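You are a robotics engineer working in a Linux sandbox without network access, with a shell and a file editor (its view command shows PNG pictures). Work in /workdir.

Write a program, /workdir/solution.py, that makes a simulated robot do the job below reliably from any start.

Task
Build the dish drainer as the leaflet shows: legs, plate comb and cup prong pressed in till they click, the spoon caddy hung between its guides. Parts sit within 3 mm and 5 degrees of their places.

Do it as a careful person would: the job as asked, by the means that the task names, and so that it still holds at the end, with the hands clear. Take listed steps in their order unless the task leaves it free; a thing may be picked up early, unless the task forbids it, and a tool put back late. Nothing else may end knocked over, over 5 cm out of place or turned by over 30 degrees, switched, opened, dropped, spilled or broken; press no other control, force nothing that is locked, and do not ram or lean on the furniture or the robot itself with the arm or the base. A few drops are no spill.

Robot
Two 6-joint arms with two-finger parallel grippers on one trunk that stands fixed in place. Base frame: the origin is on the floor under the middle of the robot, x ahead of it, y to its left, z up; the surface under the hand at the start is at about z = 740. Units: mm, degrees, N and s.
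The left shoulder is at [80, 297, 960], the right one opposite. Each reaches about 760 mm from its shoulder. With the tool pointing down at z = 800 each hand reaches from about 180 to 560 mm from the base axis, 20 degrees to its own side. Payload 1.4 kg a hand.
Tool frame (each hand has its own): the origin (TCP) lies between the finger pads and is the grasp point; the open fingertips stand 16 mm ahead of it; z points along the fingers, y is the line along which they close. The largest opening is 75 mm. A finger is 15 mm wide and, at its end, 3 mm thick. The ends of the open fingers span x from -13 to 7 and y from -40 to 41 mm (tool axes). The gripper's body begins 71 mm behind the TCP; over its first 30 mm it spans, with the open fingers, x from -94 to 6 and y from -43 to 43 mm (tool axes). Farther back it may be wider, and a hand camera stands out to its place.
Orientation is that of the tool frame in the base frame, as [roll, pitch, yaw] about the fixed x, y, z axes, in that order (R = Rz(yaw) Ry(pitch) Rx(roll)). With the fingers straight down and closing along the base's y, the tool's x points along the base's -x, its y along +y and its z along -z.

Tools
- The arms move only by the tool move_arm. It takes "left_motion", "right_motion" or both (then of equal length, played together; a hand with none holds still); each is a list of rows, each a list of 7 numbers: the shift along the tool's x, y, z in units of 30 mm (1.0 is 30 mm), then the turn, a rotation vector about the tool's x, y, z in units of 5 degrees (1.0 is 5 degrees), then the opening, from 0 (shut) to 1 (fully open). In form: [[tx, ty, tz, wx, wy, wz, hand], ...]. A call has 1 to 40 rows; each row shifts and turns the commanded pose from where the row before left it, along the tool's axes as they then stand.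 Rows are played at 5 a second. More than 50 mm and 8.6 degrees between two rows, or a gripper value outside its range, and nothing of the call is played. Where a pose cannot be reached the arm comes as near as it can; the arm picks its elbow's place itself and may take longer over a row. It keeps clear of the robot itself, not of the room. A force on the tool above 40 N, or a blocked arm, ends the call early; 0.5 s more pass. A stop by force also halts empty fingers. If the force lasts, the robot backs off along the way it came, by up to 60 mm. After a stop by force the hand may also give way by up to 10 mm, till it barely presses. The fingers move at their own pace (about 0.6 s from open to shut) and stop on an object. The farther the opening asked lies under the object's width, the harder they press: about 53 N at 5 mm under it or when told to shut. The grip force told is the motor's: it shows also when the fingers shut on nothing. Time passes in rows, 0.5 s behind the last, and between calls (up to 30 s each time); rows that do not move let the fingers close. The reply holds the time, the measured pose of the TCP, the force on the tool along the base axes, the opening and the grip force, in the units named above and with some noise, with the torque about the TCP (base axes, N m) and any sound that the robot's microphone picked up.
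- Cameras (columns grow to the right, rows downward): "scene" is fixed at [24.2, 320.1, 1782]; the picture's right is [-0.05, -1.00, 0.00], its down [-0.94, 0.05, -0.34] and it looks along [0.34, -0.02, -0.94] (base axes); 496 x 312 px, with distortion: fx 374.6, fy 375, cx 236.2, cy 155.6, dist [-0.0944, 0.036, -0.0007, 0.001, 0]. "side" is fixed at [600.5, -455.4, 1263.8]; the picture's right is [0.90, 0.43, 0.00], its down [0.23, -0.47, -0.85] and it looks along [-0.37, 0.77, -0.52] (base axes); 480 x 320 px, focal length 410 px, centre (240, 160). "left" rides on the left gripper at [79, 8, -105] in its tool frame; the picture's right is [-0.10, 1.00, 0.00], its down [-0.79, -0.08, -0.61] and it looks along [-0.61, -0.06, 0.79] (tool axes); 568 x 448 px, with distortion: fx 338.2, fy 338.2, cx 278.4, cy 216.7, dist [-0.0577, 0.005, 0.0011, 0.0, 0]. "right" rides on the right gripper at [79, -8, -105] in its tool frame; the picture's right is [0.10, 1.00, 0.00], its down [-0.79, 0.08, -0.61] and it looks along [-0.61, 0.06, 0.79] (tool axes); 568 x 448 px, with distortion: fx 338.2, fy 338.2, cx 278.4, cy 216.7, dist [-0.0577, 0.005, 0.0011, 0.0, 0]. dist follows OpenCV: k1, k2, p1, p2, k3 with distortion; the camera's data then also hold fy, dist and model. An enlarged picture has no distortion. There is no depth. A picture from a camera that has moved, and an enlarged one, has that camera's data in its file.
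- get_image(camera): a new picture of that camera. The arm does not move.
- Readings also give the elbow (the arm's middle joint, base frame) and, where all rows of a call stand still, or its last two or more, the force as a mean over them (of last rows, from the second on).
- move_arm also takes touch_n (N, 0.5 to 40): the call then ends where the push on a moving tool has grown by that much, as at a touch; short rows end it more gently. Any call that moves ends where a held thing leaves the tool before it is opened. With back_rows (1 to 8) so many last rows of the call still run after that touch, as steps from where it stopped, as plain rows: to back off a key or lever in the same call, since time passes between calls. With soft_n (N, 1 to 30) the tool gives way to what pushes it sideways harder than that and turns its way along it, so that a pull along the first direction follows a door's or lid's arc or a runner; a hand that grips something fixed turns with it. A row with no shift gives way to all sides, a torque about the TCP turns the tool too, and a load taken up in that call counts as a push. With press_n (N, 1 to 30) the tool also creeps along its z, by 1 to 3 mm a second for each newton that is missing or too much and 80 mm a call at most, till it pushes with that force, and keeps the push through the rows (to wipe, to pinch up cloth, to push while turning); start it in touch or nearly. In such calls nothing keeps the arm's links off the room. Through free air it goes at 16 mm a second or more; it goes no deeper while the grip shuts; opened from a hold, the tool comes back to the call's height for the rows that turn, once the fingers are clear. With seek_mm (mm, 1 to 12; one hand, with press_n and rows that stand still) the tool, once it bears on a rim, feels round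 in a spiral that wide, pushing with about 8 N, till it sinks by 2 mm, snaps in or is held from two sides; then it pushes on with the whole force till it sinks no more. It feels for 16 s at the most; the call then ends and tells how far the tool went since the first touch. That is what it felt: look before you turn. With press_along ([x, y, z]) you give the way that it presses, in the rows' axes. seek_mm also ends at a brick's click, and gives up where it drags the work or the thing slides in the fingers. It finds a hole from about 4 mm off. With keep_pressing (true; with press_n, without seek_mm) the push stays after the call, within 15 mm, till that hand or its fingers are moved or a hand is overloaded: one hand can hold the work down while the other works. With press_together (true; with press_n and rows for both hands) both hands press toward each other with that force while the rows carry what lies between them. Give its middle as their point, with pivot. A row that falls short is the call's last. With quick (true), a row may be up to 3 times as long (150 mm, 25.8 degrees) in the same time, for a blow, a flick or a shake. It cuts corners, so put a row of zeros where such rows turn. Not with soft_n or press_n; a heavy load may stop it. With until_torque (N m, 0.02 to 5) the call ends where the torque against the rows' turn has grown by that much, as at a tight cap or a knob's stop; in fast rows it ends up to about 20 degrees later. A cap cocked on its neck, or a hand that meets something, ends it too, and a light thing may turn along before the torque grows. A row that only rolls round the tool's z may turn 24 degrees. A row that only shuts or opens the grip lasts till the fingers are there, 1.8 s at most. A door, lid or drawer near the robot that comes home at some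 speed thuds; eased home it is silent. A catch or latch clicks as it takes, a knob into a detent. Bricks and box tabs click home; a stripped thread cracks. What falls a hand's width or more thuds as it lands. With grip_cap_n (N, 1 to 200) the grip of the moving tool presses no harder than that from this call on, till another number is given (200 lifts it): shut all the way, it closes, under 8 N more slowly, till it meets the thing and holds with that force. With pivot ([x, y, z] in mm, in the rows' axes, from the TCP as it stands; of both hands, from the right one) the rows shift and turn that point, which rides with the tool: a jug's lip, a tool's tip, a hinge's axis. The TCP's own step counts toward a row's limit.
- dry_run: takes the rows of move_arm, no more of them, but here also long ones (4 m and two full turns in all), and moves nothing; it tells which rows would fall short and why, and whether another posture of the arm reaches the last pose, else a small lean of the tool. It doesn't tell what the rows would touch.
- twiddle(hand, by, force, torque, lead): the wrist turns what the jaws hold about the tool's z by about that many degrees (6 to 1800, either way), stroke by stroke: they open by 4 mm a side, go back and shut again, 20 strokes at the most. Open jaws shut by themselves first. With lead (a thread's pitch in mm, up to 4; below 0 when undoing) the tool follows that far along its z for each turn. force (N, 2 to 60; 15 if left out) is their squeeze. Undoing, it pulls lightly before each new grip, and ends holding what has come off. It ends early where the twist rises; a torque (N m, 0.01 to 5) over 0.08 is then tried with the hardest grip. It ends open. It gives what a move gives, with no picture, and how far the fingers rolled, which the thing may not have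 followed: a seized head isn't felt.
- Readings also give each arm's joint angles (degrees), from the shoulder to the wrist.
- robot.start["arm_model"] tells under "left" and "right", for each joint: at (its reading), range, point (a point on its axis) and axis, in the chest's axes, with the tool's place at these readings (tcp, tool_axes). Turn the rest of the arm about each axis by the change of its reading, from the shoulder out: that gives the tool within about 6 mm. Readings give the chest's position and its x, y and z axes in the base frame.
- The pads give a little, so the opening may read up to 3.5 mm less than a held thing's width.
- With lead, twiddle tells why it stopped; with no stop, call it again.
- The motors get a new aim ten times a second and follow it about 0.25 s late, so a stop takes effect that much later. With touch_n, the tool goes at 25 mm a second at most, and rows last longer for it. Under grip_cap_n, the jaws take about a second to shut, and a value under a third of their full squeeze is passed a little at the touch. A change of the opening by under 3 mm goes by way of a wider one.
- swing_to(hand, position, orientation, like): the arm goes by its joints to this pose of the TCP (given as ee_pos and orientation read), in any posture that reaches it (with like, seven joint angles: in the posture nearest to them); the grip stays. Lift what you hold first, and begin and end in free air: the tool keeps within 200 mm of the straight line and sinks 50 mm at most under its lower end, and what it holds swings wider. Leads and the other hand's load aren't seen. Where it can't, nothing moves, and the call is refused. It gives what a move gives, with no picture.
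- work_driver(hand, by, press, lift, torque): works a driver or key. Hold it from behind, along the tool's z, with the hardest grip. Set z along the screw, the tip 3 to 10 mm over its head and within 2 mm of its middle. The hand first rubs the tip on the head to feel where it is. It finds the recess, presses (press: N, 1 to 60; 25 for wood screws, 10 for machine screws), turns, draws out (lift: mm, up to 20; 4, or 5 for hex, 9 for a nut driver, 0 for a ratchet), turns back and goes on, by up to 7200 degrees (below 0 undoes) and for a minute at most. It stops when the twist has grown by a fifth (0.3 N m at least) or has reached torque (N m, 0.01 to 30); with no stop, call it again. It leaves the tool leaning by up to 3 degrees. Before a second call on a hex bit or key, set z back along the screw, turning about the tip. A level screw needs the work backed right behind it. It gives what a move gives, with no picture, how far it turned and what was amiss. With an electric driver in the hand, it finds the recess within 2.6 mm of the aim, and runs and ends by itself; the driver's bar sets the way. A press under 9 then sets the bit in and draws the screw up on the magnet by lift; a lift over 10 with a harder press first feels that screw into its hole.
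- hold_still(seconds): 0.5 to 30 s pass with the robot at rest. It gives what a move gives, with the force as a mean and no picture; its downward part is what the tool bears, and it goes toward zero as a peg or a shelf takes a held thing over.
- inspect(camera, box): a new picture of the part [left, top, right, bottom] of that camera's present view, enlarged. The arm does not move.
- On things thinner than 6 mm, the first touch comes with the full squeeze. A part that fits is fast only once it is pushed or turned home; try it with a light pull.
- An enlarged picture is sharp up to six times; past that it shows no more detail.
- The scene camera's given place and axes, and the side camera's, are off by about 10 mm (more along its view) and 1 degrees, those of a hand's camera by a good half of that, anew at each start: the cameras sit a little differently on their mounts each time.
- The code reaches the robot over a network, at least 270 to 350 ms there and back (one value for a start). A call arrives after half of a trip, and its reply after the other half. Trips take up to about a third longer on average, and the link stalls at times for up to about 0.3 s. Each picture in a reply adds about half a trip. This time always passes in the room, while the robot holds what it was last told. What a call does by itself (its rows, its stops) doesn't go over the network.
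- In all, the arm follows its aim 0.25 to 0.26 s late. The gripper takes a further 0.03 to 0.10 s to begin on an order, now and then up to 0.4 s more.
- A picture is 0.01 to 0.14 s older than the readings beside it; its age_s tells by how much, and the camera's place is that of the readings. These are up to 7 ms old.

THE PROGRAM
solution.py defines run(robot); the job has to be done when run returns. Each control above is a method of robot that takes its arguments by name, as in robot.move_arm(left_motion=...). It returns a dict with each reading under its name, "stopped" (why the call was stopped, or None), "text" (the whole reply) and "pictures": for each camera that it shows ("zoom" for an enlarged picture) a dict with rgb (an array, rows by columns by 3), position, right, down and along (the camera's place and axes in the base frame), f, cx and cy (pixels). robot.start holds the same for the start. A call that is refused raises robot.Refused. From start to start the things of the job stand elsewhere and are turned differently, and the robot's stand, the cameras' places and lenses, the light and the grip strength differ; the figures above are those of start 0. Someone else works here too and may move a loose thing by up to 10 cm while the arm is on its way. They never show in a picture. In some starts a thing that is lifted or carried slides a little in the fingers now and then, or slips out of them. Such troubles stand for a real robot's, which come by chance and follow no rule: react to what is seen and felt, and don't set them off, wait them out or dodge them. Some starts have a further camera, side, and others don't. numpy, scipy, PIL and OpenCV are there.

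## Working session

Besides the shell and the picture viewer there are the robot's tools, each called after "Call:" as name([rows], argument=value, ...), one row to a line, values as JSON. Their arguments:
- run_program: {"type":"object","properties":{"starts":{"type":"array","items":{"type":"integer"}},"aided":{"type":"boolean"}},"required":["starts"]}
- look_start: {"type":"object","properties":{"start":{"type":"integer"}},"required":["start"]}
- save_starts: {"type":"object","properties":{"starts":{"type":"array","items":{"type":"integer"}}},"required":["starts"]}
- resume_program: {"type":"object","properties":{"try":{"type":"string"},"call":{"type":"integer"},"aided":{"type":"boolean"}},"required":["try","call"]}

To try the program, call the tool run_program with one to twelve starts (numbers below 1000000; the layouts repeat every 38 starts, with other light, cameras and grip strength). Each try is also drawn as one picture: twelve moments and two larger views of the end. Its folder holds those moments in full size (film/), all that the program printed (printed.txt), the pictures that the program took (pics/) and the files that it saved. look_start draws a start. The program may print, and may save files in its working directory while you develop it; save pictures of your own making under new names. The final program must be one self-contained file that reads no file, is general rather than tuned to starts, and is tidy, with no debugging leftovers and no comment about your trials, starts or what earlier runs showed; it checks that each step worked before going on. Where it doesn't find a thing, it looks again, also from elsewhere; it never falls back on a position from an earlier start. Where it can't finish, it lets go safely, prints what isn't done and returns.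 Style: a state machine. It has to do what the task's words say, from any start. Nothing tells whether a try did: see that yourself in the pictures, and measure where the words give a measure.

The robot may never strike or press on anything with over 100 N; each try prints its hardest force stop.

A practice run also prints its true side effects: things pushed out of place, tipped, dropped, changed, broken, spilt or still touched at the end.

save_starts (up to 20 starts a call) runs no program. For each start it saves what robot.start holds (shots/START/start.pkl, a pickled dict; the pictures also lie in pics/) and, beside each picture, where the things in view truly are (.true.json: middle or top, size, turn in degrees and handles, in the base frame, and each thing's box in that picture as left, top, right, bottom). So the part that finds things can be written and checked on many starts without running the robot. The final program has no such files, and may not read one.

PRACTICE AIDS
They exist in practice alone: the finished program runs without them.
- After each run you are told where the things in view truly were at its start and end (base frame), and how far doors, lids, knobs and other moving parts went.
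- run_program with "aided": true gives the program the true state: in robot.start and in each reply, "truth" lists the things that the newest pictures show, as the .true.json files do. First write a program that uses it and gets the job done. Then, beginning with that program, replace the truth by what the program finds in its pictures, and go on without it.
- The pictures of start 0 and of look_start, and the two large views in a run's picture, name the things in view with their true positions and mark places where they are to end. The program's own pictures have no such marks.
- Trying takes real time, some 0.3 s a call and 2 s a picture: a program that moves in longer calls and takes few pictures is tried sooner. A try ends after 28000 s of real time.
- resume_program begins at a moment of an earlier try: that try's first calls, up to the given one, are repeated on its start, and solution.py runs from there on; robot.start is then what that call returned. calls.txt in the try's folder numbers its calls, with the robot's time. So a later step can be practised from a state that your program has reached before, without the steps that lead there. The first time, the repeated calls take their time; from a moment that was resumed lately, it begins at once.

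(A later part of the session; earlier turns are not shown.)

```bash
cd /workdir; cat src/a_geometry.py src/b_shapes.py src/c_vision.py src/d_parts.py
```

```text
"""Builds the dish drainer: legs into the pan, basket onto the legs, then plate comb, cup prong and spoon caddy.

Things are found by colour and located by fitting their edges in the pictures. One Kalman filter holds their poses
together with the errors of the arms and cameras. The state machine at the end of the file does the job.
Units: mm, degrees, N. A pose is a 4x4 matrix; a "move" is a shift and a rotation vector, six numbers.
"""
import itertools
from collections import Counter, namedtuple
from contextlib import suppress
from functools import lru_cache, partial
from operator import itemgetter

import cv2
import numpy as np
from scipy import ndimage
from scipy.linalg import block_diag
from scipy.spatial import ConvexHull
from scipy.spatial.transform import Rotation

TABLE = 740.0
AREA = np.array([[150, -560], [1000, 900]])     # the corners of the ground on which things are sought


# ---------------------------------------------------------------------------------------------------------- poses

def rot(axis, degrees):
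    """A turn about a coordinate axis (0, 1 or 2)."""
    c, s = np.cos(np.radians(degrees)), np.sin(np.radians(degrees))
    i, j = (axis + 1) % 3, (axis + 2) % 3
    pose = np.eye(4)
    pose[i, i], pose[i, j], pose[j, i], pose[j, j] = c, -s, s, c
    return pose


def shift(x=0.0, y=0.0, z=0.0):
    pose = np.eye(4)
    pose[:3, 3] = x, y, z
    return pose


def inv(pose):
    back = np.eye(4)
    back[:3, :3] = pose[:3, :3].T
    back[:3, 3] = -pose[:3, :3].T @ pose[:3, 3]
    return back


def apply(pose, points):
    return np.asarray(points, float) @ pose[:3, :3].T + pose[:3, 3]


def to_move(pose):
    return np.r_[pose[:3, 3], Rotation.from_matrix(pose[:3, :3]).as_rotvec(degrees=True)]


def from_move(move):
    pose = shift(*move[:3])
    pose[:3, :3] = Rotation.from_rotvec(move[3:], degrees=True).as_matrix()
    return pose


def adjoint(pose):
    """Turns a small move given in the pose's own frame into the same move in its parent's frame."""
    turn = pose[:3, :3]
    x, y, z = np.radians(pose[:3, 3])
    out = np.zeros((6, 6))
    out[:3, :3] = out[3:, 3:] = turn
    out[:3, 3:] = np.array([[0, -z, y], [z, 0, -x], [-y, x, 0]]) @ turn
    return out


def norm(vectors):
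    return np.linalg.norm(vectors, axis=-1)


def tilt_of(pose):
    return np.degrees(np.arccos(np.clip(pose[2, 2], -1, 1)))


def ground_grid(step):
    return np.stack(np.meshgrid(*(np.arange(*ends, step) for ends in AREA.T), [0.0]), -1)[:, :, 0]


def pointing_down(x, y, z, heading=0.0, lean=0.0):
    """A tool pose whose camera faces the heading; the fingertips lean out that way."""
    return shift(x, y, z) @ rot(2, heading) @ rot(1, 180 - lean)


# ----------------------------------------------------------------------------------------------------- kinematics

SIDE = {'left': 1, 'right': -1}
JOINT_AXES = (2, 1, 1, 1, 2, 0)
JOINT_LOW = np.array([-148.0, -88, 2, -88, -88, -118])
JOINT_HIGH = np.array([148.0, 118, 175, 88, 88, 118])
LINK_STEPS = ((0, 0, 0), (20, 0, 0), (0, 0, 264), (245, 0, 60), (74, 0, 0), (0, 0, 0))
LINK_MASSES = ((1.4, (0, 0, 132)), (1.0, (125, 0, 55)), (0.45, (65, 0, 55)), (0.4, (0, 0, 0)), (0.7, (75, 0, 0)))
TOOL_IN_WRIST = shift(166.3, 0, -44) @ rot(1, 90)


def arm_base(hand):
    return np.array([60.0, 300 * SIDE[hand], 960])


def link_frames(hand, joints):
    """The frames of the six links, then the tool's."""
    frames = [shift(*arm_base(hand))]
    for step, axis, angle in zip(LINK_STEPS, JOINT_AXES, joints - np.array([0, 0, 90, 0, 0, 0])):
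        frames.append(frames[-1] @ shift(*step) @ rot(axis, angle))
    return frames[1:] + [frames[-1] @ TOOL_IN_WRIST]


def tool_pose(hand, joints):
    return link_frames(hand, joints)[-1]


def solve_joints(hand, poses):
    """Joint angles for one tool pose or an array of them; NaN where the arm is too short."""
    wrist = poses @ inv(TOOL_IN_WRIST)
    x, y, z = np.moveaxis(wrist[..., :3, 3] - arm_base(hand), -1, 0)
    yaw = np.arctan2(y, x)
    c, s = np.cos(yaw)[..., None], np.sin(yaw)[..., None]
    outward, sideways = c * wrist[..., 0, :3] + s * wrist[..., 1, :3], c * wrist[..., 1, :3] - s * wrist[..., 0, :3]
    pitch = np.arctan2(-wrist[..., 2, 0], outward[..., 0])
    reach, rise = np.hypot(x, y) - 20 - 74 * np.cos(pitch), z + 74 * np.sin(pitch)
    upper, lower = 264.0, np.hypot(245, 60)
    cos_fold = (reach ** 2 + rise ** 2 - upper ** 2 - lower ** 2) / (2 * upper * lower)
    fold = np.arccos(np.where(abs(cos_fold) <= 1, cos_fold, np.nan))
    shoulder = np.arctan2(reach, rise) - np.arctan2(lower * np.sin(fold), upper + lower * cos_fold)
    elbow = fold + np.arctan2(60, 245)
    return np.degrees(np.stack([yaw, shoulder, elbow, pitch - shoulder - elbow + np.pi / 2,
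                                np.arcsin(np.clip(sideways[..., 0], -1, 1)),
                                np.arctan2(-sideways[..., 2], sideways[..., 1])], -1))


def joint_torques(frames, point, force):
    """The torques (N m) of a force at a point about the joints of the given links."""
    axes = np.array([frame[:3, axis] for frame, axis in zip(frames, JOINT_AXES)])
    levers = point - np.array(frames)[:len(axes), :3, 3]
    return np.pad((axes * np.cross(levers, force)).sum(1) / 1000, (0, 6 - len(axes)))


def weight_torques(hand, joints):
    frames = link_frames(hand, joints)
    return sum(joint_torques(frames[:link + 1], apply(frames[link], centre), (0, 0, -9.81 * mass))
               for link, (mass, centre) in enumerate(LINK_MASSES, 1))
# --------------------------------------------------------------------------------------------------------- shapes

class Solid:
    """A convex piece, given by its corner points, with an optional convex hole."""

    def __init__(self, points, hole=None):
        hull = ConvexHull(points)
        self.hole = hole
        self.corners = hull.points[hull.vertices]
        self.planes = np.unique(hull.equations.round(4), axis=0)
        self.edges = []
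        for i, (triangle, others) in enumerate(zip(hull.simplices, hull.neighbors)):
            for k, j in enumerate(others):
                n1, n2 = hull.equations[[i, j], :3]
                if i < j and n1 @ n2 < 0.9999:
                    self.edges.append((*hull.points[np.delete(triangle, k)], n1, n2))

    def outside_by(self, points):
        out = (self.planes[:, :3] @ points.T + self.planes[:, 3:]).max(0)
        return out if self.hole is None else np.maximum(out, -self.hole.outside_by(points))

    def crossing(self, points, eye, shrink):
        """Where the sight lines from the points to the eye enter and leave, as shares of their length."""
        planes = (self.planes + (0, 0, 0, shrink)).astype(np.float32)
        at_eye = planes[:, :3] @ eye + planes[:, 3]
        at_points = planes[:, :3] @ points.T + planes[:, 3:]
        facing = at_eye > 0
        ahead, behind = np.maximum(at_points[~facing], 0), np.minimum(at_points[facing], 0)
        return ((ahead / (ahead - at_eye[~facing, None] + 1e-6)).max(0, initial=0),
                (behind / (behind - at_eye[facing, None])).min(0, initial=1))

    def hides(self, points, eye, shrink):
        enter, leave = self.crossing(points, eye, shrink)
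        hit = enter < leave
        if self.hole is not None and hit.any():
            hole_enter, hole_leave = self.hole.crossing(points[hit], eye, -abs(shrink))
            hit[hit] = (enter[hit] < hole_enter) | (leave[hit] > hole_leave)
        return hit


def box(x0, x1, y0, y1, z0, z1, hole=None):
    return Solid(list(itertools.product((x0, x1), (y0, y1), (z0, z1))), hole)


def lathe(profile, x=0.0, y=0.0, hole=None, sides=24):
    """A round piece from (radius, height) pairs."""
    angles = np.arange(sides) * 2 * np.pi / sides
    return Solid([(x + r * np.cos(a), y + r * np.sin(a), z) for r, z in profile for a in angles], hole)


def tube(outer, inner, z0, z1, x, y):
    return lathe([(outer, z0), (outer, z1)], x, y, lathe([(inner, z0), (inner, z1)], x, y))


def rounded(half_x, half_y, radius, z0, z1, hole=None):
    return Solid([(sx * (half_x - radius + radius * np.cos(a)), sy * (half_y - radius + radius * np.sin(a)), z)
                  for sx in (-1, 1) for sy in (-1, 1) for a in np.linspace(0, np.pi / 2, 5) for z in (z0, z1)], hole)


class Body:
    """A union of solids."""

    def __init__(self, solids):
        self.solids = solids
        self.corners = np.vstack([solid.corners for solid in solids])
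        self.low, self.high = self.corners.min(0), self.corners.max(0)
        self.centre = (self.low + self.high) / 2
        self.radius = norm(self.corners - self.centre).max()
        self.bounds = box(*np.c_[self.low, self.high].ravel())

    def outside_by(self, points):
        return np.min([solid.outside_by(points) for solid in self.solids], axis=0)

    def hides(self, points, eye, shrink=0.15):
        points, eye = points.astype(np.float32), eye.astype(np.float32)
        hidden = self.bounds.hides(points, eye, shrink)
        free = np.flatnonzero(hidden)
        for solid in self.solids if len(free) else ():
            free = free[~solid.hides(points[free], eye, shrink)]
        hidden[free] = False
        return hidden


class Shape(Body):
    """A body with points along the edges that a camera can see."""

    def __init__(self, solids, step, outline_only=False):
        super().__init__(solids)
        rows = []
        for solid in solids:
            for sign, piece in ((1, solid), (-1, solid.hole)):
                for a, b, n1, n2 in (piece.edges if piece else ()):
                    length = norm(b - a)
                    count = max(1, round(length / step))
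                    rest = (*(b - a) / length, *sign * n1, *sign * n2, length / count)
                    rows += [(*a + (b - a) * (k + 0.5) / count, *rest) for k in range(count)]
        points, along, n1, n2, length = np.split(np.array(rows), (3, 6, 9, 12), axis=1)
        filled = sum(self.outside_by(points + 0.3 * (np.cos(a) * n1 + np.sin(a) * np.cross(along, n1))) < 0
                     for a in (np.arange(24) + 0.5) * np.pi / 12)
        sharp = (n1 * n2).sum(1) < 0.8
        keep = (filled > 0) & (filled < 24) & ~(sharp & (filled == 12))
        self.points, self.along, self.n1, self.n2 = points[keep], along[keep], n1[keep], n2[keep]
        self.sharp, self.length, self.hollow = sharp[keep] & (not outline_only), length[keep, 0], filled[keep] > 14
        self.cloud = self.points[np.unique(self.points // 5, axis=0, return_index=True)[1]]

    def on_outline(self, eye, index):
        to_eye = eye - self.points[index]
        return ((to_eye * self.n1[index]).sum(1) > 0) != ((to_eye * self.n2[index]).sum(1) > 0)

    def seen_edges(self, eye, index):
        index = index[self.sharp[index] | self.on_outline(eye, index)]
        return index[~self.hides(self.points[index], eye)]
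# ------------------------------------------------------------------------------------------------------- pictures

# The middle and the half width of each colour in ln(R/G) and ln(B/G).
COLOURS = {'teal': ((-1.3, -0.2), (1.08, 1.0)), 'yellow': ((0.2, -1.8), (0.35, 1.1)),
           'grey': ((0.0, -0.02), (0.24, 0.3)), 'white': ((0.03, -0.06), (0.22, 0.33))}


class View:
    """One picture with its lens data."""

    def __init__(self, picture):
        self.rgb = np.ascontiguousarray(picture['rgb'])
        self.size = np.array(self.rgb.shape[1::-1])
        self.f = np.array([picture['f'], picture.get('fy', picture['f'])])
        self.centre = np.array([picture['cx'], picture['cy']]) - 0.5
        self.dist = np.array(picture.get('dist', np.zeros(5)), float)
        told = np.eye(4)
        told[:3] = np.transpose([picture[key] for key in ('right', 'down', 'along', 'position')])
        self.told = from_move(to_move(told))
        self.smooth = cv2.GaussianBlur(self.rgb.astype(np.float32), (0, 0), 0.8)
        self.grain = float(np.median(norm(self.smooth[::3, 2:] - self.smooth[::3, :-2]))) / 2 + 0.2
        self.maps = {}

    def project(self, points):
        xy = points[..., :2] / np.maximum(points[..., 2:], 1.0)
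        r2 = np.minimum((xy * xy).sum(-1, keepdims=True), 1.6)
        k1, k2, p1, p2, k3 = self.dist
        xy = xy * (1 + r2 * (k1 + r2 * (k2 + r2 * k3)) + 2 * (xy @ (p2, p1))[..., None]) + r2 * (p2, p1)
        return xy * self.f + self.centre

    def shows(self, points):
        pixels = self.project(points)
        return ((pixels > 3) & (pixels < self.size - 4)).all(-1) & (points[..., 2] > 30)

    def likeness(self, colour):
        """A map of how well the pixels have one of the COLOURS, from 0 to 1."""
        middle, width = COLOURS[colour]
        log = np.log(self.smooth + 4)
        alike = np.exp(-norm((log[..., ::2] - log[..., 1:2] - middle) / width) ** 8)
        if colour == 'white':
            alike *= np.minimum(self.smooth[..., 1] / np.percentile(self.smooth[..., 1], 99), 1)
        return alike.astype(np.float32)

    def silhouette(self, solids, pose):
        mask = np.zeros(self.rgb.shape[:2], np.uint8)
        for solid in solids:
            points = apply(pose, solid.corners)
            if points[:, 2].min() > 5:
                cv2.fillConvexPoly(mask, cv2.convexHull(np.rint(self.project(points)).astype(np.int32)), 1)
        return mask

    def edges_across(self, pixels, normals, reach):
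        """Offsets and strengths (0 to 1) of the picture's edges along each normal."""
        steps = np.arange(-reach - 2, reach + 3)
        tangents = normals[:, ::-1] * (1, -1)
        colour = sample(self.smooth, pixels[:, None, None] + steps[:, None, None] * normals[:, None, None]
                        + np.array([-1.5, 0, 1.5])[:, None] * tangents[:, None, None])
        mean = (colour[:, :, 0] + colour[:, :, 1] + colour[:, :, 2]) / 3
        across = norm(mean[:, 2:] - mean[:, :-2]) / 2
        lengthwise = norm(colour[:, 2:-2, 2] - colour[:, 2:-2, 0]) / 3
        left, mid, right = across[:, :-2], across[:, 1:-1], across[:, 2:]
        peak = (mid > left) & (mid >= right) & (lengthwise < 0.45 * mid + 0.5 * self.grain)
        offsets = steps[2:-2] + peak * (right - left) / (2 * abs(2 * mid - left - right) + 1e-6)
        over = np.maximum(mid - 1.5 * self.grain, 0)
        return offsets, peak * over / (over + 2 * self.grain + 1)

    def edge_maps(self, shrink):
        """For eight directions, how near an edge of that direction is, in a reduced picture."""
        if shrink not in self.maps:
            small = cv2.resize(self.smooth, None, fx=1 / shrink, fy=1 / shrink, interpolation=cv2.INTER_AREA)
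            gx, gy = (cv2.Sobel(small, cv2.CV_32F, *order) / 8 for order in ((1, 0), (0, 1)))
            xx, yy, xy = (gx * gx).sum(2), (gy * gy).sum(2), (gx * gy).sum(2)
            size, angle = np.maximum(np.sqrt(xx + yy) - 1.5 * self.grain, 0), 0.5 * np.arctan2(2 * xy, xx - yy)
            size = size / (0.6 * cv2.dilate(size, np.ones((5, 5))) + 0.4 * size + 2 * self.grain + 1)
            maps = [cv2.GaussianBlur(size * np.cos(angle - k * np.pi / 8) ** 16, (0, 0), 0.8) for k in range(8)]
< truncated lines 333-367 >
...  self.amount = self.weight.sum()
        self.offsets = self.strength = None

    def flow(self, pose, directions):
        """How far each point goes along a direction in the picture for a small move of the thing."""
        points = apply(pose, self.points)
        slope = directions * self.view.f / points[:, 2:]
        slope = np.c_[slope, -(slope * points[:, :2]).sum(1) / points[:, 2]] @ pose[:3, :3]
        return np.c_[slope, np.radians(np.cross(self.points, slope))]

    def slide(self, radius, shrink, count):
        """Slides the edges over the picture; gives the best (score, shift in pixels)."""
        maps = self.view.edge_maps(shrink)
        pick = np.searchsorted(np.cumsum(self.weight), np.linspace(0, self.amount, 200, endpoint=False))
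        bins = np.rint(np.arctan2(self.normals[pick, 1], self.normals[pick, 0]) * 8 / np.pi).astype(int) % 8
        r = int(radius / shrink) + 1
        padded = np.pad(maps, ((0, 0), (r, r + 1), (r, r + 1)))
        sums = np.zeros((2 * r + 1, 2 * r + 1), np.float32)
        for k, (u, v) in zip(bins, ((self.pixels[pick] + 0.5) / shrink).astype(int)):
            sums += padded[k, v:v + 2 * r + 1, u:u + 2 * r + 1]
        return [(value / len(pick), (place - r) * shrink) for value, place in peaks(sums, count, 2)]

    def find_edges(self, reach):
        self.offsets, self.strength = self.view.edges_across(self.pixels, self.normals, reach)

    def residuals(self, pose, blur):
        """For each point, the gap to the edge that suits it best, and how much that edge counts."""
        moved = ((self.view.project(apply(pose, self.points)) - self.pixels) * self.normals).sum(1)
        gaps = self.offsets - moved[:, None]
        liking = self.strength * np.exp(-0.5 * np.minimum((gaps / blur) ** 2, 50))
        pick = np.arange(len(gaps)), liking.argmax(1)
        return gaps[pick], liking[pick] * self.weight


Fit = namedtuple('Fit', 'score pose information amount')
LEAST_EDGE = 12     # less edge than this, in steps of four pixels, tells nothing
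first = itemgetter(0)


def luck(fit):
    """How much of a fit's score may be chance."""
    return 4 / (fit.amount + 10)


def refine(view, shape, guess, cov, blockers, start, blur):
    """Pulls the shape's edges onto the picture's, from coarse to fine, held back by the guess's covariance."""
    pose, stiffness = start, np.linalg.inv(cov)
    for blur in [b for b in (8, 4) if b < 2 * blur] + [2, 1]:
        match = Match(view, shape, pose, blockers)
        if match.amount < LEAST_EDGE / 2:
            return Fit(0.0, pose, np.zeros((6, 6)), 0.0)
        match.find_edges(2 * blur + 2)
        pixels_per_mm = view.f[0] / np.median(apply(pose, match.points)[:, 2])
        trust = min(1.0, 16 * blur ** 2 / match.amount) / ((0.35 * blur) ** 2 + (0.12 * pixels_per_mm) ** 2)
        for _ in range(5):
            gaps, liking = match.residuals(pose, blur)
            flow = match.flow(pose, match.normals)
            weighted = flow.T * liking * trust
            pull = weighted @ gaps + stiffness @ to_move(inv(pose) @ guess)
            pose = pose @ from_move(np.linalg.solve(weighted @ flow + stiffness, pull))
    score = match.residuals(pose, max(1.0, 0.4 * pixels_per_mm))[1].sum() / (match.amount + 1)
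    gone = to_move(inv(guess) @ pose)
    surprise = max(np.sqrt(gone @ stiffness @ gone) - 3, 0)
    return Fit(score - 0.02 * surprise ** 2, pose, weighted @ flow, match.amount)


def fit_shape(view, shape, guess, cov, blockers):
    """The best fit within what the covariance allows; None if the thing is out of sight. Doubt that shifts the
    thing's image is met by sliding that image; doubt that warps it much, by sliding several warped ones."""
    match = Match(view, shape, guess, blockers)
    if match.amount < LEAST_EDGE:
        return None
    flow = np.stack([match.flow(guess, direction) for direction in np.eye(2)], 1)
    mean, root = np.average(flow, 0, match.weight), np.linalg.cholesky(cov)
    together, warping = mean @ cov @ mean.T, (flow - mean) @ root
    spread = np.sqrt(np.linalg.eigvalsh(together)[1])
    warps, ways = np.linalg.eigh(np.average(warping.transpose(0, 2, 1) @ warping, 0, match.weight))
    wide = warps > 8
    blur = 1 + np.sqrt(np.where(wide, warps / 9, warps).sum())
    starts = [(1.0, guess)]
    if spread > 3:
        gain, starts = cov @ mean.T @ np.linalg.inv(together + np.eye(2)), [(0.0, guess)]
        for steps in itertools.product(np.linspace(-2.4, 2.4, 5), repeat=min(wide.sum(), 2)):
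            move = (np.eye(6) - gain @ mean) @ root @ ways[:, 6 - len(steps):] @ steps
            warped = Match(view, shape, guess @ from_move(move), blockers) if steps else match
            if warped.amount >= LEAST_EDGE:
                starts += [(value, guess @ from_move(move + gain @ way))
                           for value, way in warped.slide(min(3.5 * spread, 200), int(np.clip(blur / 2, 2, 4)), 3)]
    starts = sorted(starts, key=first, reverse=True)[:3 + 3 * wide.any()]
    best = max((refine(view, shape, guess, cov, blockers, start, blur)
                for value, start in starts if value >= 0.8 * starts[0][0]), key=first)
    return best._replace(score=best.score - 0.08 * wide.any())
# ---------------------------------------------------------------------------------------------- the kit, the hands
# A part's frame is at the middle of its foot, z up.

QUADRANTS = ((1, 1), (-1, 1), (-1, -1), (1, -1))
POSTS = [(115 * a, 70 * b) for a, b in QUADRANTS]
SOCKETS = [shift(x, y, 8) for x, y in POSTS]                            # a leg's places on the pan
HOLDERS = [shift(30 * a - 50, 30 * b - 50, 6) for a, b in QUADRANTS]    # a leg's places on the tray
BASKET_SEAT = shift(z=72)                                               # on the pan
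BASKET_PLACES = {'comb': shift(-50, 0, 5), 'prong': shift(75, 0, 5), 'caddy': shift(60, -115.5, -14.5)}

# How a part goes in. gates: the heights over its seat at which it must be in line. entered: the height under which
# it has gone in. feet: the points that must meet. wall: the side on which it slides down along a wall.
Fitting = namedtuple('Fitting', 'gates entered feet clicks wall', defaults=(False, np.zeros(2)))
FITTINGS = {'leg': Fitting([14], 9, [(0, 0, 0)], True),
            'basket': Fitting([13], 4, [(x, y, 0) for x, y in POSTS]),
            'comb': Fitting([9], 6, [(-33, 0, 0), (33, 0, 0)], True),
            'prong': Fitting([9], 7.2, [(0, 0, 0)], True),
            'caddy': Fitting([18, 6], 3.5, [(-20, 28, 60), (20, 28, 60)], False, np.array([0.0, 1.0]))}


def pan_shape():
    return Shape([rounded(142.5, 97.5, 15.5, 0, 18, rounded(139.8, 94.8, 13.5, 4, 18))]
                 + [tube(12.1, 6.3, 4, 22, x, y) for x, y in POSTS], 4)


def stand_shape():
    """The pan with its four legs."""
    legs = [Solid(apply(socket, solid.corners)) for socket in SOCKETS for solid in kind('leg').shape.solids[:2]]
    return Shape(kind('pan').shape.solids + legs, 4)


def tray_shape():
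    return Shape([rounded(135, 135, 17, 0, 10.6, rounded(132.4, 132.4, 15, 4, 10.6))]
                 + [lathe([(10.2, 4), (10.2, 20)], *holder[:2, 3]) for holder in HOLDERS], 5)


def basket_shape():
    solids = [box(-135, 135, -90, 90, *z, box(-131.5, 131.5, -86.5, 86.5, *z)) for z in ((45.8, 58), (0, 10.2))]
    solids.append(box(-131.5, 131.5, -26, 26, 0, 4.8))
    for k in (-1, 1):
        solids += [box(x - 5.6, x + 5.6, k * 90, k * 86.5, 10.2, 45.8) for x in np.linspace(-128.6, 128.6, 14)]
        solids += [box(k * 135, k * 131.5, y - 5.6, y + 5.6, 10.2, 45.8) for y in np.linspace(-80, 80, 9)]
    solids += [box(x - 5.3, x + 5.3, -86.5, 86.5, 0, 4.5) for x in range(-95, 96, 19)]
    solids += [tube(17, 5.6, 0, 12, x, y) for x, y in POSTS]
    solids += [lathe([(4, 4.8), (4, 11.5), (2.9, 14)], x, sides=12) for x in (-83, -17, 75)]
    solids += [box(x - 2.7, x + 2.7, -90, -86.5, 58, 64) for x in (36, 84)]
    return Shape(solids, 7)


def leg_shape():
    return Shape([lathe(profile, sides=40) for profile in (
        [(9.55, 14), (9.55, 64)], [(5, 64), (5, 74.3), (3.1, 77)], [(5, 0), (6, 2), (6, 14)])], 2.5)


def comb_shape():
    fin = [(19.9, 4.6)] + [(7.9 + 12 * np.cos(a), 43 + 12 * np.sin(a)) for a in np.linspace(0, np.pi / 2, 6)]
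    return Shape([box(0, k * 60, -22, 22, 0, 4.6, lathe([(4.5, 0), (4.5, 4.6)], k * 33)) for k in (-1, 1)]
                 + [Solid([(x + a * 1.9, b * y, z) for y, z in fin for a, b in QUADRANTS])
                    for x in range(-44, 45, 22)], 3)


def prong_shape():
    return Shape([lathe(profile, sides=40) for profile in (
        [(16, 0), (16, 11)], [(9.5, 11), (9.3, 45), (7, 82), (4, 87)])], 2.5)


def caddy_shape():
    return Shape([rounded(27.6, 24.8, 6.4, 0, 75, rounded(25.1, 22.3, 4.6, 3, 75)),
                  box(-20, 20, 23, 33, 72.5, 75), box(-20, 20, 30, 33, 54.4, 72.5)], 3)


def leaflet_shape():
    shape = Shape([Solid([(x, y, z) for x in (-210, 210) for y, z in ((-96, 0), (-94, 0), (94, 265), (96, 265))])], 8)
    shape.cloud = np.vstack([np.linspace((x, -95, 0), (x, 95, 265), 30) for x in range(-210, 211, 15)])
    return shape


Grasp = namedtuple('Grasp', 'pose width opening cost')   # the tool's pose in the part's frame
LEANS = (0, 10, 18, 25, 30, 35, 40, 45, 50, 55, 60)


def grasps_at(x, y, z, headings, width, opening, cost=0.0):
    return [Grasp(pointing_down(x, y, z, heading, lean), width, opening, cost + ((lean - 12) / 20) ** 2 + (lean / 42) ** 6)
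            for heading in headings for lean in LEANS]


def tip_grasps(heights, headings, width, opening, back=0):
    """Grasps from all round for a part that lies, with the TCP held back from the part's axis."""
    return [Grasp(pointing_down(0, 0, z, heading, lean) @ shift(z=-back), width, opening, 4)
            for z in heights for heading in headings for lean in range(-180, 180, 10)]


def basket_grasps():
    """Pinches of the top rail; the nearer to the basket's middle, the less it tips."""
    places = [(x, k * 88.2, 0) for x in (0, -30, 30, -60, 60, -90) for k in (-1, 1) if (x, k) != (30, -1)]
    places += [(k * 133.2, y, 90) for y in (0, -40, 40) for k in (-1, 1)]
    return [grasp for x, y, heading in places for grasp in
            grasps_at(x, y, 49, (heading, heading + 180), 3.5, 30, abs(y if heading else x) / 25 + heading / 45)]


def caddy_grasps():
    grasps = grasps_at(0, -4, 65, (90, -90), 55, 75)
    for heading in (90, -90):
        grasps += sum((grasps_at(k * 26.4, -heading / 20, 67, (heading,), 2.5, 22, 1) for k in (-1, 1)), [])
    return grasps + grasps_at(-5, -23.5, 67, (0,), 2.5, 22, 1.5) + grasps_at(5, -23.5, 67, (180,), 2.5, 22, 1.5)


# turns: those that leave the part the same. rests: the ways it can stand or lie, upright first.
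# rescues: further grasps, for when the usual ones won't do.
Kind = namedtuple('Kind', 'name shape colour turns rests grasps rescues')

# Where the edges hardly tell how a thing is turned: the number of such turns, and the marks that do tell.
MARKS = {'basket': (2, 'teal', [(36, -88, 61), (84, -88, 61)]),
         'tray': (4, 'white', [holder[:3, 3] + (0, 0, 50) for holder in HOLDERS])}

# The turns after which a part looks much the same from afar.
LOOKALIKES = {'leg': [np.eye(4), shift(z=78) @ rot(1, 180)],
              'caddy': [flip @ rot(2, 90 * k) for flip in (np.eye(4), shift(z=75) @ rot(1, 180)) for k in range(4)]}


@lru_cache(None)
def kind(name):
    build, colour, symmetry, grasps, lying, rescues = {
        'pan': (pan_shape, 'grey', 2, [], [], []),
        'tray': (tray_shape, 'yellow', 1, [], [], []),
        'leaflet': (leaflet_shape, 'white', 1, [], [], []),
        'basket': (basket_shape, 'white', 1, basket_grasps(), [], []),
        'leg': (leg_shape, 'white', 24, grasps_at(0, 0, 46, (0,), 19, 42),
                [rot(0, 90)], tip_grasps((22, 36, 50), (0,), 19, 26, 8)),
        'prong': (prong_shape, 'teal', 24, grasps_at(0, 0, 38, (0,), 19, 46) + grasps_at(0, 0, 54, (0,), 19, 46, 1),
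                  [rot(0, 97)], tip_grasps((28, 44, 60), (0,), 19, 32, 6)),
        'comb': (comb_shape, 'teal', 2, grasps_at(0, 0, 47, (90,), 4, 15) + grasps_at(0, 0, 36, (0,), 40, 64),
                 [rot(0, 93), rot(0, 180)], tip_grasps((40,), (90,), 4, 15) + tip_grasps((8, 30), (0,), 42, 60)),
        'caddy': (caddy_shape, 'teal', 1, caddy_grasps(), [rot(0, 90), rot(0, -82), rot(1, 90), rot(1, -90), rot(0, 180)],
                  tip_grasps((20, 50), (90, -90), 55, 72) + tip_grasps((25,), (0, 180), 50, 72)),
    }[name]
    turns = np.array([rot(2, 360 * k / symmetry) for k in range(symmetry)])
    shape = build()
    rescues = [grasp for grasp in rescues
               if gripper_body(grasp.width + 2).outside_by(apply(inv(grasp.pose), shape.cloud)).min() > 0]
    return Kind(name, shape, colour, turns, [np.eye(4)] + lying, grasps, rescues)


def resting(shape, rest, x, y, floor, yaw):
    """The pose of a shape that rests on a floor with its centre over (x, y)."""
    turned = rot(2, yaw) @ rest
    return shift(*(x, y) - apply(turned, shape.centre)[:2], floor - apply(turned, shape.corners)[:, 2].min()) @ turned


def yaws_of(kind_, rest, step):
    """The turns about the vertical that make a difference to a thing that rests this way."""
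    if kind_.name == 'leaflet':
        return np.arange(-135, -44, step)       # it faces its reader
    return np.arange(0, 360 / (len(kind_.turns) if abs(rest[2, 2]) > 0.99 else 1), step)


# Sections through a finger, from its tip: z, front x, back x, inner y, outer y.
FINGER = ((15.0, 4.4, -2.9, 0.1, 1.9), (14.8, 6.85, -6.4, 0.1, 2.1), (-9.8, 7.2, -26.4, 0.45, 6.2),
          (-18.7, 7.8, -34.5, 1.2, 8.3), (-36.7, 7.9, -49.3, 2, 16))
FINGER_ROOM = ((16, 7, -7, 0, 3), (-20, 8, -36, 0, 10), (-38, 8, -58, 0, 20), (-57, 8, -94, 0, 33))


def finger_solids(sections, width):
    return [Solid([(x, k * (width / 2 + y), z) for z, *spans in pair for x in spans[:2] for y in spans[2:]])
            for k in (-1, 1) for pair in zip(sections, sections[1:])]


@lru_cache(None)
def gripper_body(width, with_camera=True):
    """All that rides on the wrist: the fingers, their racks, the motor, and the camera on its rod."""
    rack = max(width / 2 + 33, 80 - width / 2)
    solids = finger_solids(FINGER_ROOM, width) + [box(-94, 6, -rack, rack, -72, -57), box(-94, 6, -43, 43, -100, -71),
                                                  lathe([(34, -100), (34, -200)], -44, sides=8)]
    return Body(solids + with_camera * [box(-10, 80, -12, 12, -140, -105), box(74, 102, -22, 22, -134, -102)])


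LINK_BODIES = {1: Body([box(-35, 35, -42, 42, -35, 300)]),
               2: Body([box(-35, 90, -36, 36, -35, 95), box(90, 278, -34, 34, 27, 93)]),
               3: Body([box(-33, 112, -35, 35, -35, 90)])}

# What the robot keeps its hands from: its base plate and the arms' feet.
TRUNK = Body([box(-60, 176, -440, 440, 843, 862)]
             + [lathe([(60, 862), (60, 1030)], *arm_base(hand)[:2]) for hand in SIDE])
```

```bash
cd /workdir; sed -n 70,115p src/c_vision.py; cat src/e_belief.py src/f_arm.py
```

```text
            small = cv2.resize(self.smooth, None, fx=1 / shrink, fy=1 / shrink, interpolation=cv2.INTER_AREA)
            gx, gy = (cv2.Sobel(small, cv2.CV_32F, *order) / 8 for order in ((1, 0), (0, 1)))
            xx, yy, xy = (gx * gx).sum(2), (gy * gy).sum(2), (gx * gy).sum(2)
            size, angle = np.maximum(np.sqrt(xx + yy) - 1.5 * self.grain, 0), 0.5 * np.arctan2(2 * xy, xx - yy)
            size = size / (0.6 * cv2.dilate(size, np.ones((5, 5))) + 0.4 * size + 2 * self.grain + 1)
            maps = [cv2.GaussianBlur(size * np.cos(angle - k * np.pi / 8) ** 16, (0, 0), 0.8) for k in range(8)]
            self.maps[shrink] = np.array([one - 0.5 * cv2.blur(one, (15, 15)) for one in maps])
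        return self.maps[shrink]


def sample(image, pixels):
    flat = pixels.reshape(len(pixels), -1, 2).astype(np.float32)
    values = cv2.remap(image, flat, None, cv2.INTER_LINEAR, borderMode=cv2.BORDER_REPLICATE)
    return values.reshape(pixels.shape[:-1] + image.shape[2:])


def peaks(values, count, apart):
    """The highest local maxima of a map, as (value, [column, row])."""
    rows, columns = np.nonzero(values >= cv2.dilate(values, np.ones((2 * apart + 1, 2 * apart + 1))))
    order = np.argsort(-values[rows, columns])[:count]
    return [(values[rows[i], columns[i]], np.array([columns[i], rows[i]])) for i in order]


class Match:
    """The visible edges of a shape, laid over a picture. Poses are in the camera's frame; blockers are
    (body, pose, margin)."""

    def __init__(self, view, shape, pose, blockers):
        eye = inv(pose)[:3, 3]
        index = shape.seen_edges(eye, np.flatnonzero(view.shows(apply(pose, shape.points))))
        for body, body_pose, margin in blockers:
            back = inv(body_pose)
            index = index[~body.hides(apply(back @ pose, shape.points[index]), back[:3, 3], -margin)]
        self.view, self.points = view, shape.points[index]
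        self.pixels = view.project(apply(pose, self.points))
        tangents = 10 * (view.project(apply(pose, self.points + 0.1 * shape.along[index])) - self.pixels)
        scale = norm(tangents) + 1e-9
        self.normals = tangents[:, ::-1] * (1, -1) / scale[:, None]
        plainness = np.where(shape.hollow[index], 0.2, np.where(shape.on_outline(eye, index), 1, 0.5))
        self.weight = np.minimum(scale * shape.length[index] / 4, 1) * plainness
        self.amount = self.weight.sum()
        self.offsets = self.strength = None

    def flow(self, pose, directions):
        """How far each point goes along a direction in the picture for a small move of the thing."""
        points = apply(pose, self.points)
# ---------------------------------------------------------------------------------------------- what is known where

class Belief:
    """A Kalman filter over the errors of all frames."""

    def __init__(self):
        self.frames, self.cov = [], np.zeros((0, 0))

    def add(self, frame, sigmas):
        self.frames.append(frame)
        self.cov = block_diag(self.cov, np.diag(np.square(sigmas)))
        return slice(len(self.cov) - len(sigmas), len(self.cov))

    def sensitivity(self, frame, seen_from):
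        """How the errors move one frame against another, in the first one's axes."""
        slope = np.zeros((6, len(self.cov)))
        for sign, link in ((1, frame), (-1, seen_from)):
            while link is not None:
                slope[:, link.slot] += sign * link.twists()
                link = link.parent
        return adjoint(inv(frame.pose())) @ slope

    def learn(self, slope, cov, move, information):
        """Takes in a fit that went by this move from a guess with this covariance."""
        shared = self.cov @ slope.T
        errors = shared @ np.linalg.solve(cov, move)
        self.cov -= shared @ np.linalg.solve(np.eye(len(cov)) + information @ cov, information) @ shared.T
        self.cov = (self.cov + self.cov.T) / 2
        for frame in self.frames:
            frame.correct(errors[frame.slot])

    def restate(self, slot, slope, fresh):
        """Makes some errors a linear function of all, plus fresh uncertainty."""
        shared = slope @ self.cov
        own = shared @ slope.T + fresh
        self.cov[slot], self.cov[:, slot] = shared, shared.T
        self.cov[slot, slot] = own


class Frame:
    """An uncertain pose that rides on a parent frame (None: the room)."""

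    def __init__(self, belief, parent, local, sigmas):
        self.belief, self.parent, self.local = belief, parent, local
        self.slot = belief.add(self, sigmas)

    def pose(self):
        return pose_on(self.parent, self.local)

    def twists(self):
        return adjoint(self.pose())

    def correct(self, move):
        self.local = self.local @ from_move(move)


class Camera(Frame):
    def __init__(self, belief, name, picture, arm=None):
        view = View(picture)
        self.name, self.lens = name, view
        self.moment, self.views = None, []
        if arm is None:
            super().__init__(belief, None, view.told, (10, 10, 15, 1, 1, 1))
        else:
            super().__init__(belief, arm, inv(arm.read_pose) @ view.told, (4, 4, 10, 0.4, 0.4, 0.4))


class Thing(Frame):
    def __init__(self, belief, name):
        super().__init__(belief, None, np.eye(4), np.zeros(6))
        self.name, self.kind, self.shape = name, kind(name), kind(name).shape
        self.found = self.fitted = self.ambiguous = False
        self.failed_holds = []
        self.looks = 0      # how often the hand's camera has seen it sit the same way in that hand

    def centre(self):
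        return apply(self.pose(), self.shape.centre)

    def covers(self, points):
        """Whether the points are within the thing's outline, seen from above."""
        return self.found & (abs(apply(inv(self.pose()), points)[..., :2]) < self.shape.high[:2]).all(-1)

    def spread(self, sideways, up, tilt, turn):
        """A covariance in the thing's own axes, from uncertainties about its centre in the room's."""
        slope = adjoint(inv(self.pose()) @ shift(*self.centre())) * (sideways, sideways, up, tilt, tilt, turn)
        if len(self.kind.turns) > 2:
            slope[5] = 0
        return slope @ slope.T

    def holder(self):
        return None if isinstance(self.parent, Thing) else self.parent

    def unsettle(self, cov):
        """Allows for the thing, and what it is fitted to, having moved."""
        self.looks = 0
        if self.fitted:
            self.parent.unsettle(adjoint(self.local) @ cov @ adjoint(self.local).T)
        else:
            self.belief.cov[self.slot, self.slot] += cov

    def jostle(self):
        self.unsettle(self.spread(0.7, 0, 0, 0.3))

    def put(self, parent, local, *sigmas):
        """Forgets where the thing was; what it is fitted to comes along."""
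        self.found = True
        if self.fitted:
            self.parent.put(parent, local @ inv(self.local), *sigmas)
        else:
            self.parent, self.local, self.looks = parent, local, 0
            self.belief.restate(self.slot, np.zeros((6, len(self.belief.cov))), self.spread(*sigmas))

    def ride_on(self, parent, *sigmas):
        """Hands the thing to another parent, where it is."""
        self.belief.restate(self.slot, self.belief.sensitivity(self, parent), self.spread(*sigmas))
        self.looks = 0
        self.parent, self.local = parent, self.pose() if parent is None else inv(parent.pose()) @ self.pose()

    def turn_over(self, turn):
        """Takes the thing to lie another way round."""
        slope = adjoint(inv(turn)) @ np.eye(len(self.belief.cov))[self.slot]
        self.local, self.ambiguous = self.local @ turn, False
        self.belief.restate(self.slot, slope, self.spread(2, 2, 3, 3))

    def feel(self, support, seat, sigmas):
        """Takes in that touch puts the thing at this pose on the support, as far as the sigmas say."""
        slope = self.belief.sensitivity(self, support)
        cov = slope @ self.belief.cov @ slope.T + 1e-4 * np.eye(6)
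        gap = to_move(inv(self.pose()) @ pose_on(support, seat))
        noise = np.diag(np.square(sigmas))
        self.belief.learn(slope, cov, cov @ np.linalg.solve(cov + noise, gap), np.linalg.inv(noise))


def pose_on(support, seat):
    return seat if support is None else support.pose() @ seat
# ----------------------------------------------------------------------------------------------------------- arms

class Setback(Exception):
    """A step didn't go as it should; the job looks again and goes on."""


class Arm(Frame):
    """One arm. As a frame it is the true tool, which differs from the readings by a shift of the base and, in each
    joint, an offset, sag under weight, backlash and a rest that changes with the posture."""

    STIFFNESS = np.array([1.2, 1.15, 1.4, 0.19, 0.19, 0.19])    # N m a degree
    FRICTION = np.array([0.2, 0.65, 0.5, 0.2, 0.27, 0.33])      # degrees that a moving joint trails its command
    TRIM = np.array([0.05, -0.15, -0.1, 0, 0, 0])               # and that a joint at rest does
    WOBBLE = np.array([0.1, 0.07, 0.07, 0.15, 0.15, 0.15])

    def __init__(self, belief, robot, hand):
        super().__init__(belief, None, None, np.r_[12, 12, 12, 1, 1, 1, 3.5, 3, 3, 0, 0.04, 0.06, 0.3, 0.3, 0,
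                                                   0.07, 0.03, 0.03, 0.07, 0.07, 0.07, self.WOBBLE])
        self.robot, self.hand = robot, hand
        self.errors = np.r_[np.zeros(9), 0, 0.05, 0.1, 0.6, 0.5, 0, -0.14, np.zeros(11)]
        self.held, self.sounds, self.camera, self.touchdown = None, '', None, None
        self.command = self.pose_in(robot.start)
        self.read(robot.start)
        self.opening = self.width

    def pose_in(self, reply):
        pose = shift(*reply[self.hand + '_ee_pos'])
        pose[:3, :3] = Rotation.from_euler('xyz', reply[self.hand + '_orientation'], degrees=True).as_matrix()
        return pose

    def read(self, reply):
        self.reply = reply
        self.read_pose = self.pose_in(reply)
        self.joints = solve_joints(self.hand, self.read_pose)
        if np.isnan(self.joints).any():
            angles, mirror = reply[self.hand + '_joint angles'], -SIDE[self.hand]
            self.joints = np.array([mirror * angles[0], angles[1], angles[3], angles[4],
                                    mirror * (90 - angles[5]), mirror * angles[6]])
        self.lag = np.nan_to_num(solve_joints(self.hand, self.command) - self.joints)
        self.width = reply[self.hand + '_grip_width']
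        self.force = np.array(reply.get(self.hand + '_mean force') or reply[self.hand + '_contact_force'])
        self.causes = self.error_causes(self.joints, self.lag)
        self.correct(0)

    def error_causes(self, joints, lag=0):
        rubbing = np.clip(lag, -self.FRICTION, self.FRICTION)
        load = weight_torques(self.hand, joints) - self.STIFFNESS * (lag - rubbing)
        return np.array([np.ones(6), load, rubbing / self.FRICTION, np.ones(6)])

    def joint_errors(self, causes):
        return (causes * self.errors[3:].reshape(4, 6)).sum(0)

    def correct(self, errors):
        self.errors = self.errors + errors
        self.links = shift(*self.errors[:3]) @ link_frames(self.hand, self.joints + self.joint_errors(self.causes))
        self.local = self.links[-1]

    def twists(self):
        joints = np.transpose([adjoint(link)[:, 3 + axis] for link, axis in zip(self.links, JOINT_AXES)])
        return np.hstack([np.eye(6, 3)] + [joints * cause for cause in self.causes])

    def bodies(self, camera):
        """The pieces of the arm, with their poses, that can get into a camera's view."""
        links = [] if camera is self.camera else [(body, self.links[link]) for link, body in LINK_BODIES.items()]
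        return [(gripper_body(round(self.width), camera is not self.camera), self.pose())] + links

    def joints_for(self, poses):
        """The readings at which the true tool has this pose; for an array of poses, nearly so."""
        true = solve_joints(self.hand, shift(*-self.errors[:3]) @ poses)
        near = true - self.joint_errors(self.error_causes(np.array([0, 70, 70, 20, 0, 0])))
        return near if true.ndim > 1 else true - self.joint_errors(self.error_causes(near))

    def joints_near(self, pose):
        """The same for one pose, which is drawn in where the arm would be too straight to feel forces."""
        inward = (arm_base(self.hand) - pose[:3, 3]) * (1, 1, 0)
        for way in range(0, 80, 2):
            joints = self.joints_for(shift(*way * inward / norm(inward)) @ pose)
            if joints[2] > 33:
                return joints
        raise Setback(f'the {self.hand} arm is too short')

    def take(self, reply):
        before = self.joints
        self.read(reply)
        kept = 0.98 * np.exp(-norm(self.joints - before) / 40)
        slot = slice(self.slot.stop - 6, self.slot.stop)
        self.belief.restate(slot, kept * np.eye(len(self.belief.cov))[slot], np.diag((1 - kept ** 2) * self.WOBBLE ** 2))
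        self.correct(np.r_[np.zeros(21), (kept - 1) * self.errors[-6:]])
        self.sounds += str(reply.get('heard') or '')

    def play(self, path):
        """Commands these joint angles, a row for each, or more where the step is too long for one."""
        rows, poses = [], [self.command]
        for joints in path:
            if np.isnan(joints).any():
                raise Setback(f'the {self.hand} arm is too short')
            start = poses[-1]
            move = to_move(inv(start) @ tool_pose(self.hand, np.clip(joints + self.TRIM, JOINT_LOW, JOINT_HIGH)))
            count = int(max(norm(move[:3]) / 48, norm(move[3:]) / 8.3)) + 1
            for k in range(count):
                poses.append(start @ from_move(move * (k + 1) / count))
                step = to_move(inv(poses[-2]) @ poses[-1])
                rows.append([*(step[:3] / 30).tolist(), *(step[3:] / 5).tolist(), min(self.opening / 75, 1.0)])
        for first in range(0, len(rows), 40):
            motion = {self.hand + '_motion': rows[first:first + 40]}
            if 'fall short' in self.robot.dry_run(**motion)['text']:
                raise Setback(f'the {self.hand} arm cannot get there')
            reply = self.robot.move_arm(**motion)
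            self.command = poses[min(first + 40, len(rows))]
            self.take(reply)
            if reply['stopped']:
                self.stand_still()
                raise Setback(reply['stopped'])

    def stand_still(self):
        """After a stop the commanded pose isn't known exactly; a swing to where the arm stands settles it."""
        self.command = self.read_pose
        position, orientation, like = (self.reply[f'{self.hand}_{name}'] for name in ('ee_pos', 'orientation', 'joint angles'))
        self.take(self.robot.swing_to(hand=self.hand, position=position, orientation=orientation, like=like))

    def aim(self):
        """The joint angles that the arm is being told."""
        return self.joints + self.lag - self.TRIM

    def travel(self, waypoints, pace=1.0):
        """Goes through these joint angles, easing in and out."""
        waypoints = np.array([self.aim(), *waypoints])
        poses = [tool_pose(self.hand, joints) for joints in waypoints]
        moves = np.array([to_move(inv(a) @ b) for a, b in zip(poses, poses[1:])])
        rows = np.r_[0, np.cumsum(np.maximum(norm(moves[:, :3]) / 26, norm(moves[:, 3:]) / 5) + 1e-6)] / pace
        times = rows[-1] * np.sin(np.linspace(0, np.pi / 2, int(rows[-1]) + 3)[1:]) ** 2
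        self.play(np.transpose([np.interp(times, rows, column) for column in waypoints.T]))

    def line_to(self, pose, pace=0.5):
        """Moves the tool straight to the pose, leading each joint by what friction holds it back."""
        start = self.pose()
        move = to_move(inv(start) @ pose)
        path = np.array([self.joints_near(start @ from_move(move * share)) for share in np.linspace(0, 1, 7)[1:]])
        self.travel(path + np.clip((path - self.joints) / 0.4, -1, 1) * self.FRICTION, pace)

    def rise(self, height):
        self.line_to(shift(z=height) @ self.pose())

    def nudge(self, move, point):
        """Adds a small move, in the room's axes and about the point, to the command."""
        moved = shift(*point) @ from_move(move) @ shift(*-point) @ self.pose()
        self.play([self.aim() + self.joints_for(moved) - self.joints_for(self.pose())])

    def miss(self, goal, points):
        """The way from the tool's pose to the goal, for each of the points, which ride on the tool."""
        return apply(goal, points) - apply(self.pose(), points)

    def lower(self, goal, points, tolerance=None):
        """Sinks to the goal in small steps; with a tolerance, it steers the points sideways to within that.
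        False if something holds the tool up; `touchdown` is the pose to which it last sank."""
        self.touchdown, unanswered, waits, free_force = self.pose(), 0, 0, np.clip(self.force[2], -1, 2)
        for _ in range(40):
            misses = self.miss(goal, points)
            above, aside = -misses[:, 2].mean(), norm(misses[:, :2]).max()
            wait = tolerance is not None and aside > tolerance + max(above, 0) / 3 + waits / 10
            if above < 1 and not wait:
                return True
            move = np.zeros(6)
            if tolerance is not None:
                move = np.r_[0.55 * misses.mean(0), (0.25, 0.25, 0.5) * to_move(goal @ inv(self.pose()))[3:]]
            move[2] = -min(0.6 * above, 0 if wait else 3.5)
            self.nudge(move, apply(self.pose(), points).mean(0))
            sunk = max(above + self.miss(goal, points)[:, 2].mean(), 0)
            unanswered = max(unanswered - move[2] - 2.5 * sunk, 0)
            waits += wait
            if sunk > 0.5:
                self.touchdown = self.pose()
            pushed_aside = tolerance is None and norm(self.miss(self.touchdown, points).mean(0)[:2]) > 3.5
            if unanswered > (1 if pushed_aside or self.force[2] > free_force + 4.5 else 8) or waits > 12:
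                break
        return False

    def push(self, goal, point, force):
        """Bears down at the point, with the tool held at the goal sideways."""
        goal = shift(z=self.pose()[2, 3] - goal[2, 3]) @ goal
        joints = self.joints_for(goal) + joint_torques(self.links[:6], point, (0, 0, -force)) / self.STIFFNESS
        self.play([self.aim() + (joints - self.aim()) * share for share in (0.33, 0.67, 1, 1)])

    def set_opening(self, opening, rows=5):
        self.opening = opening
        self.play([self.aim()] * rows)
```

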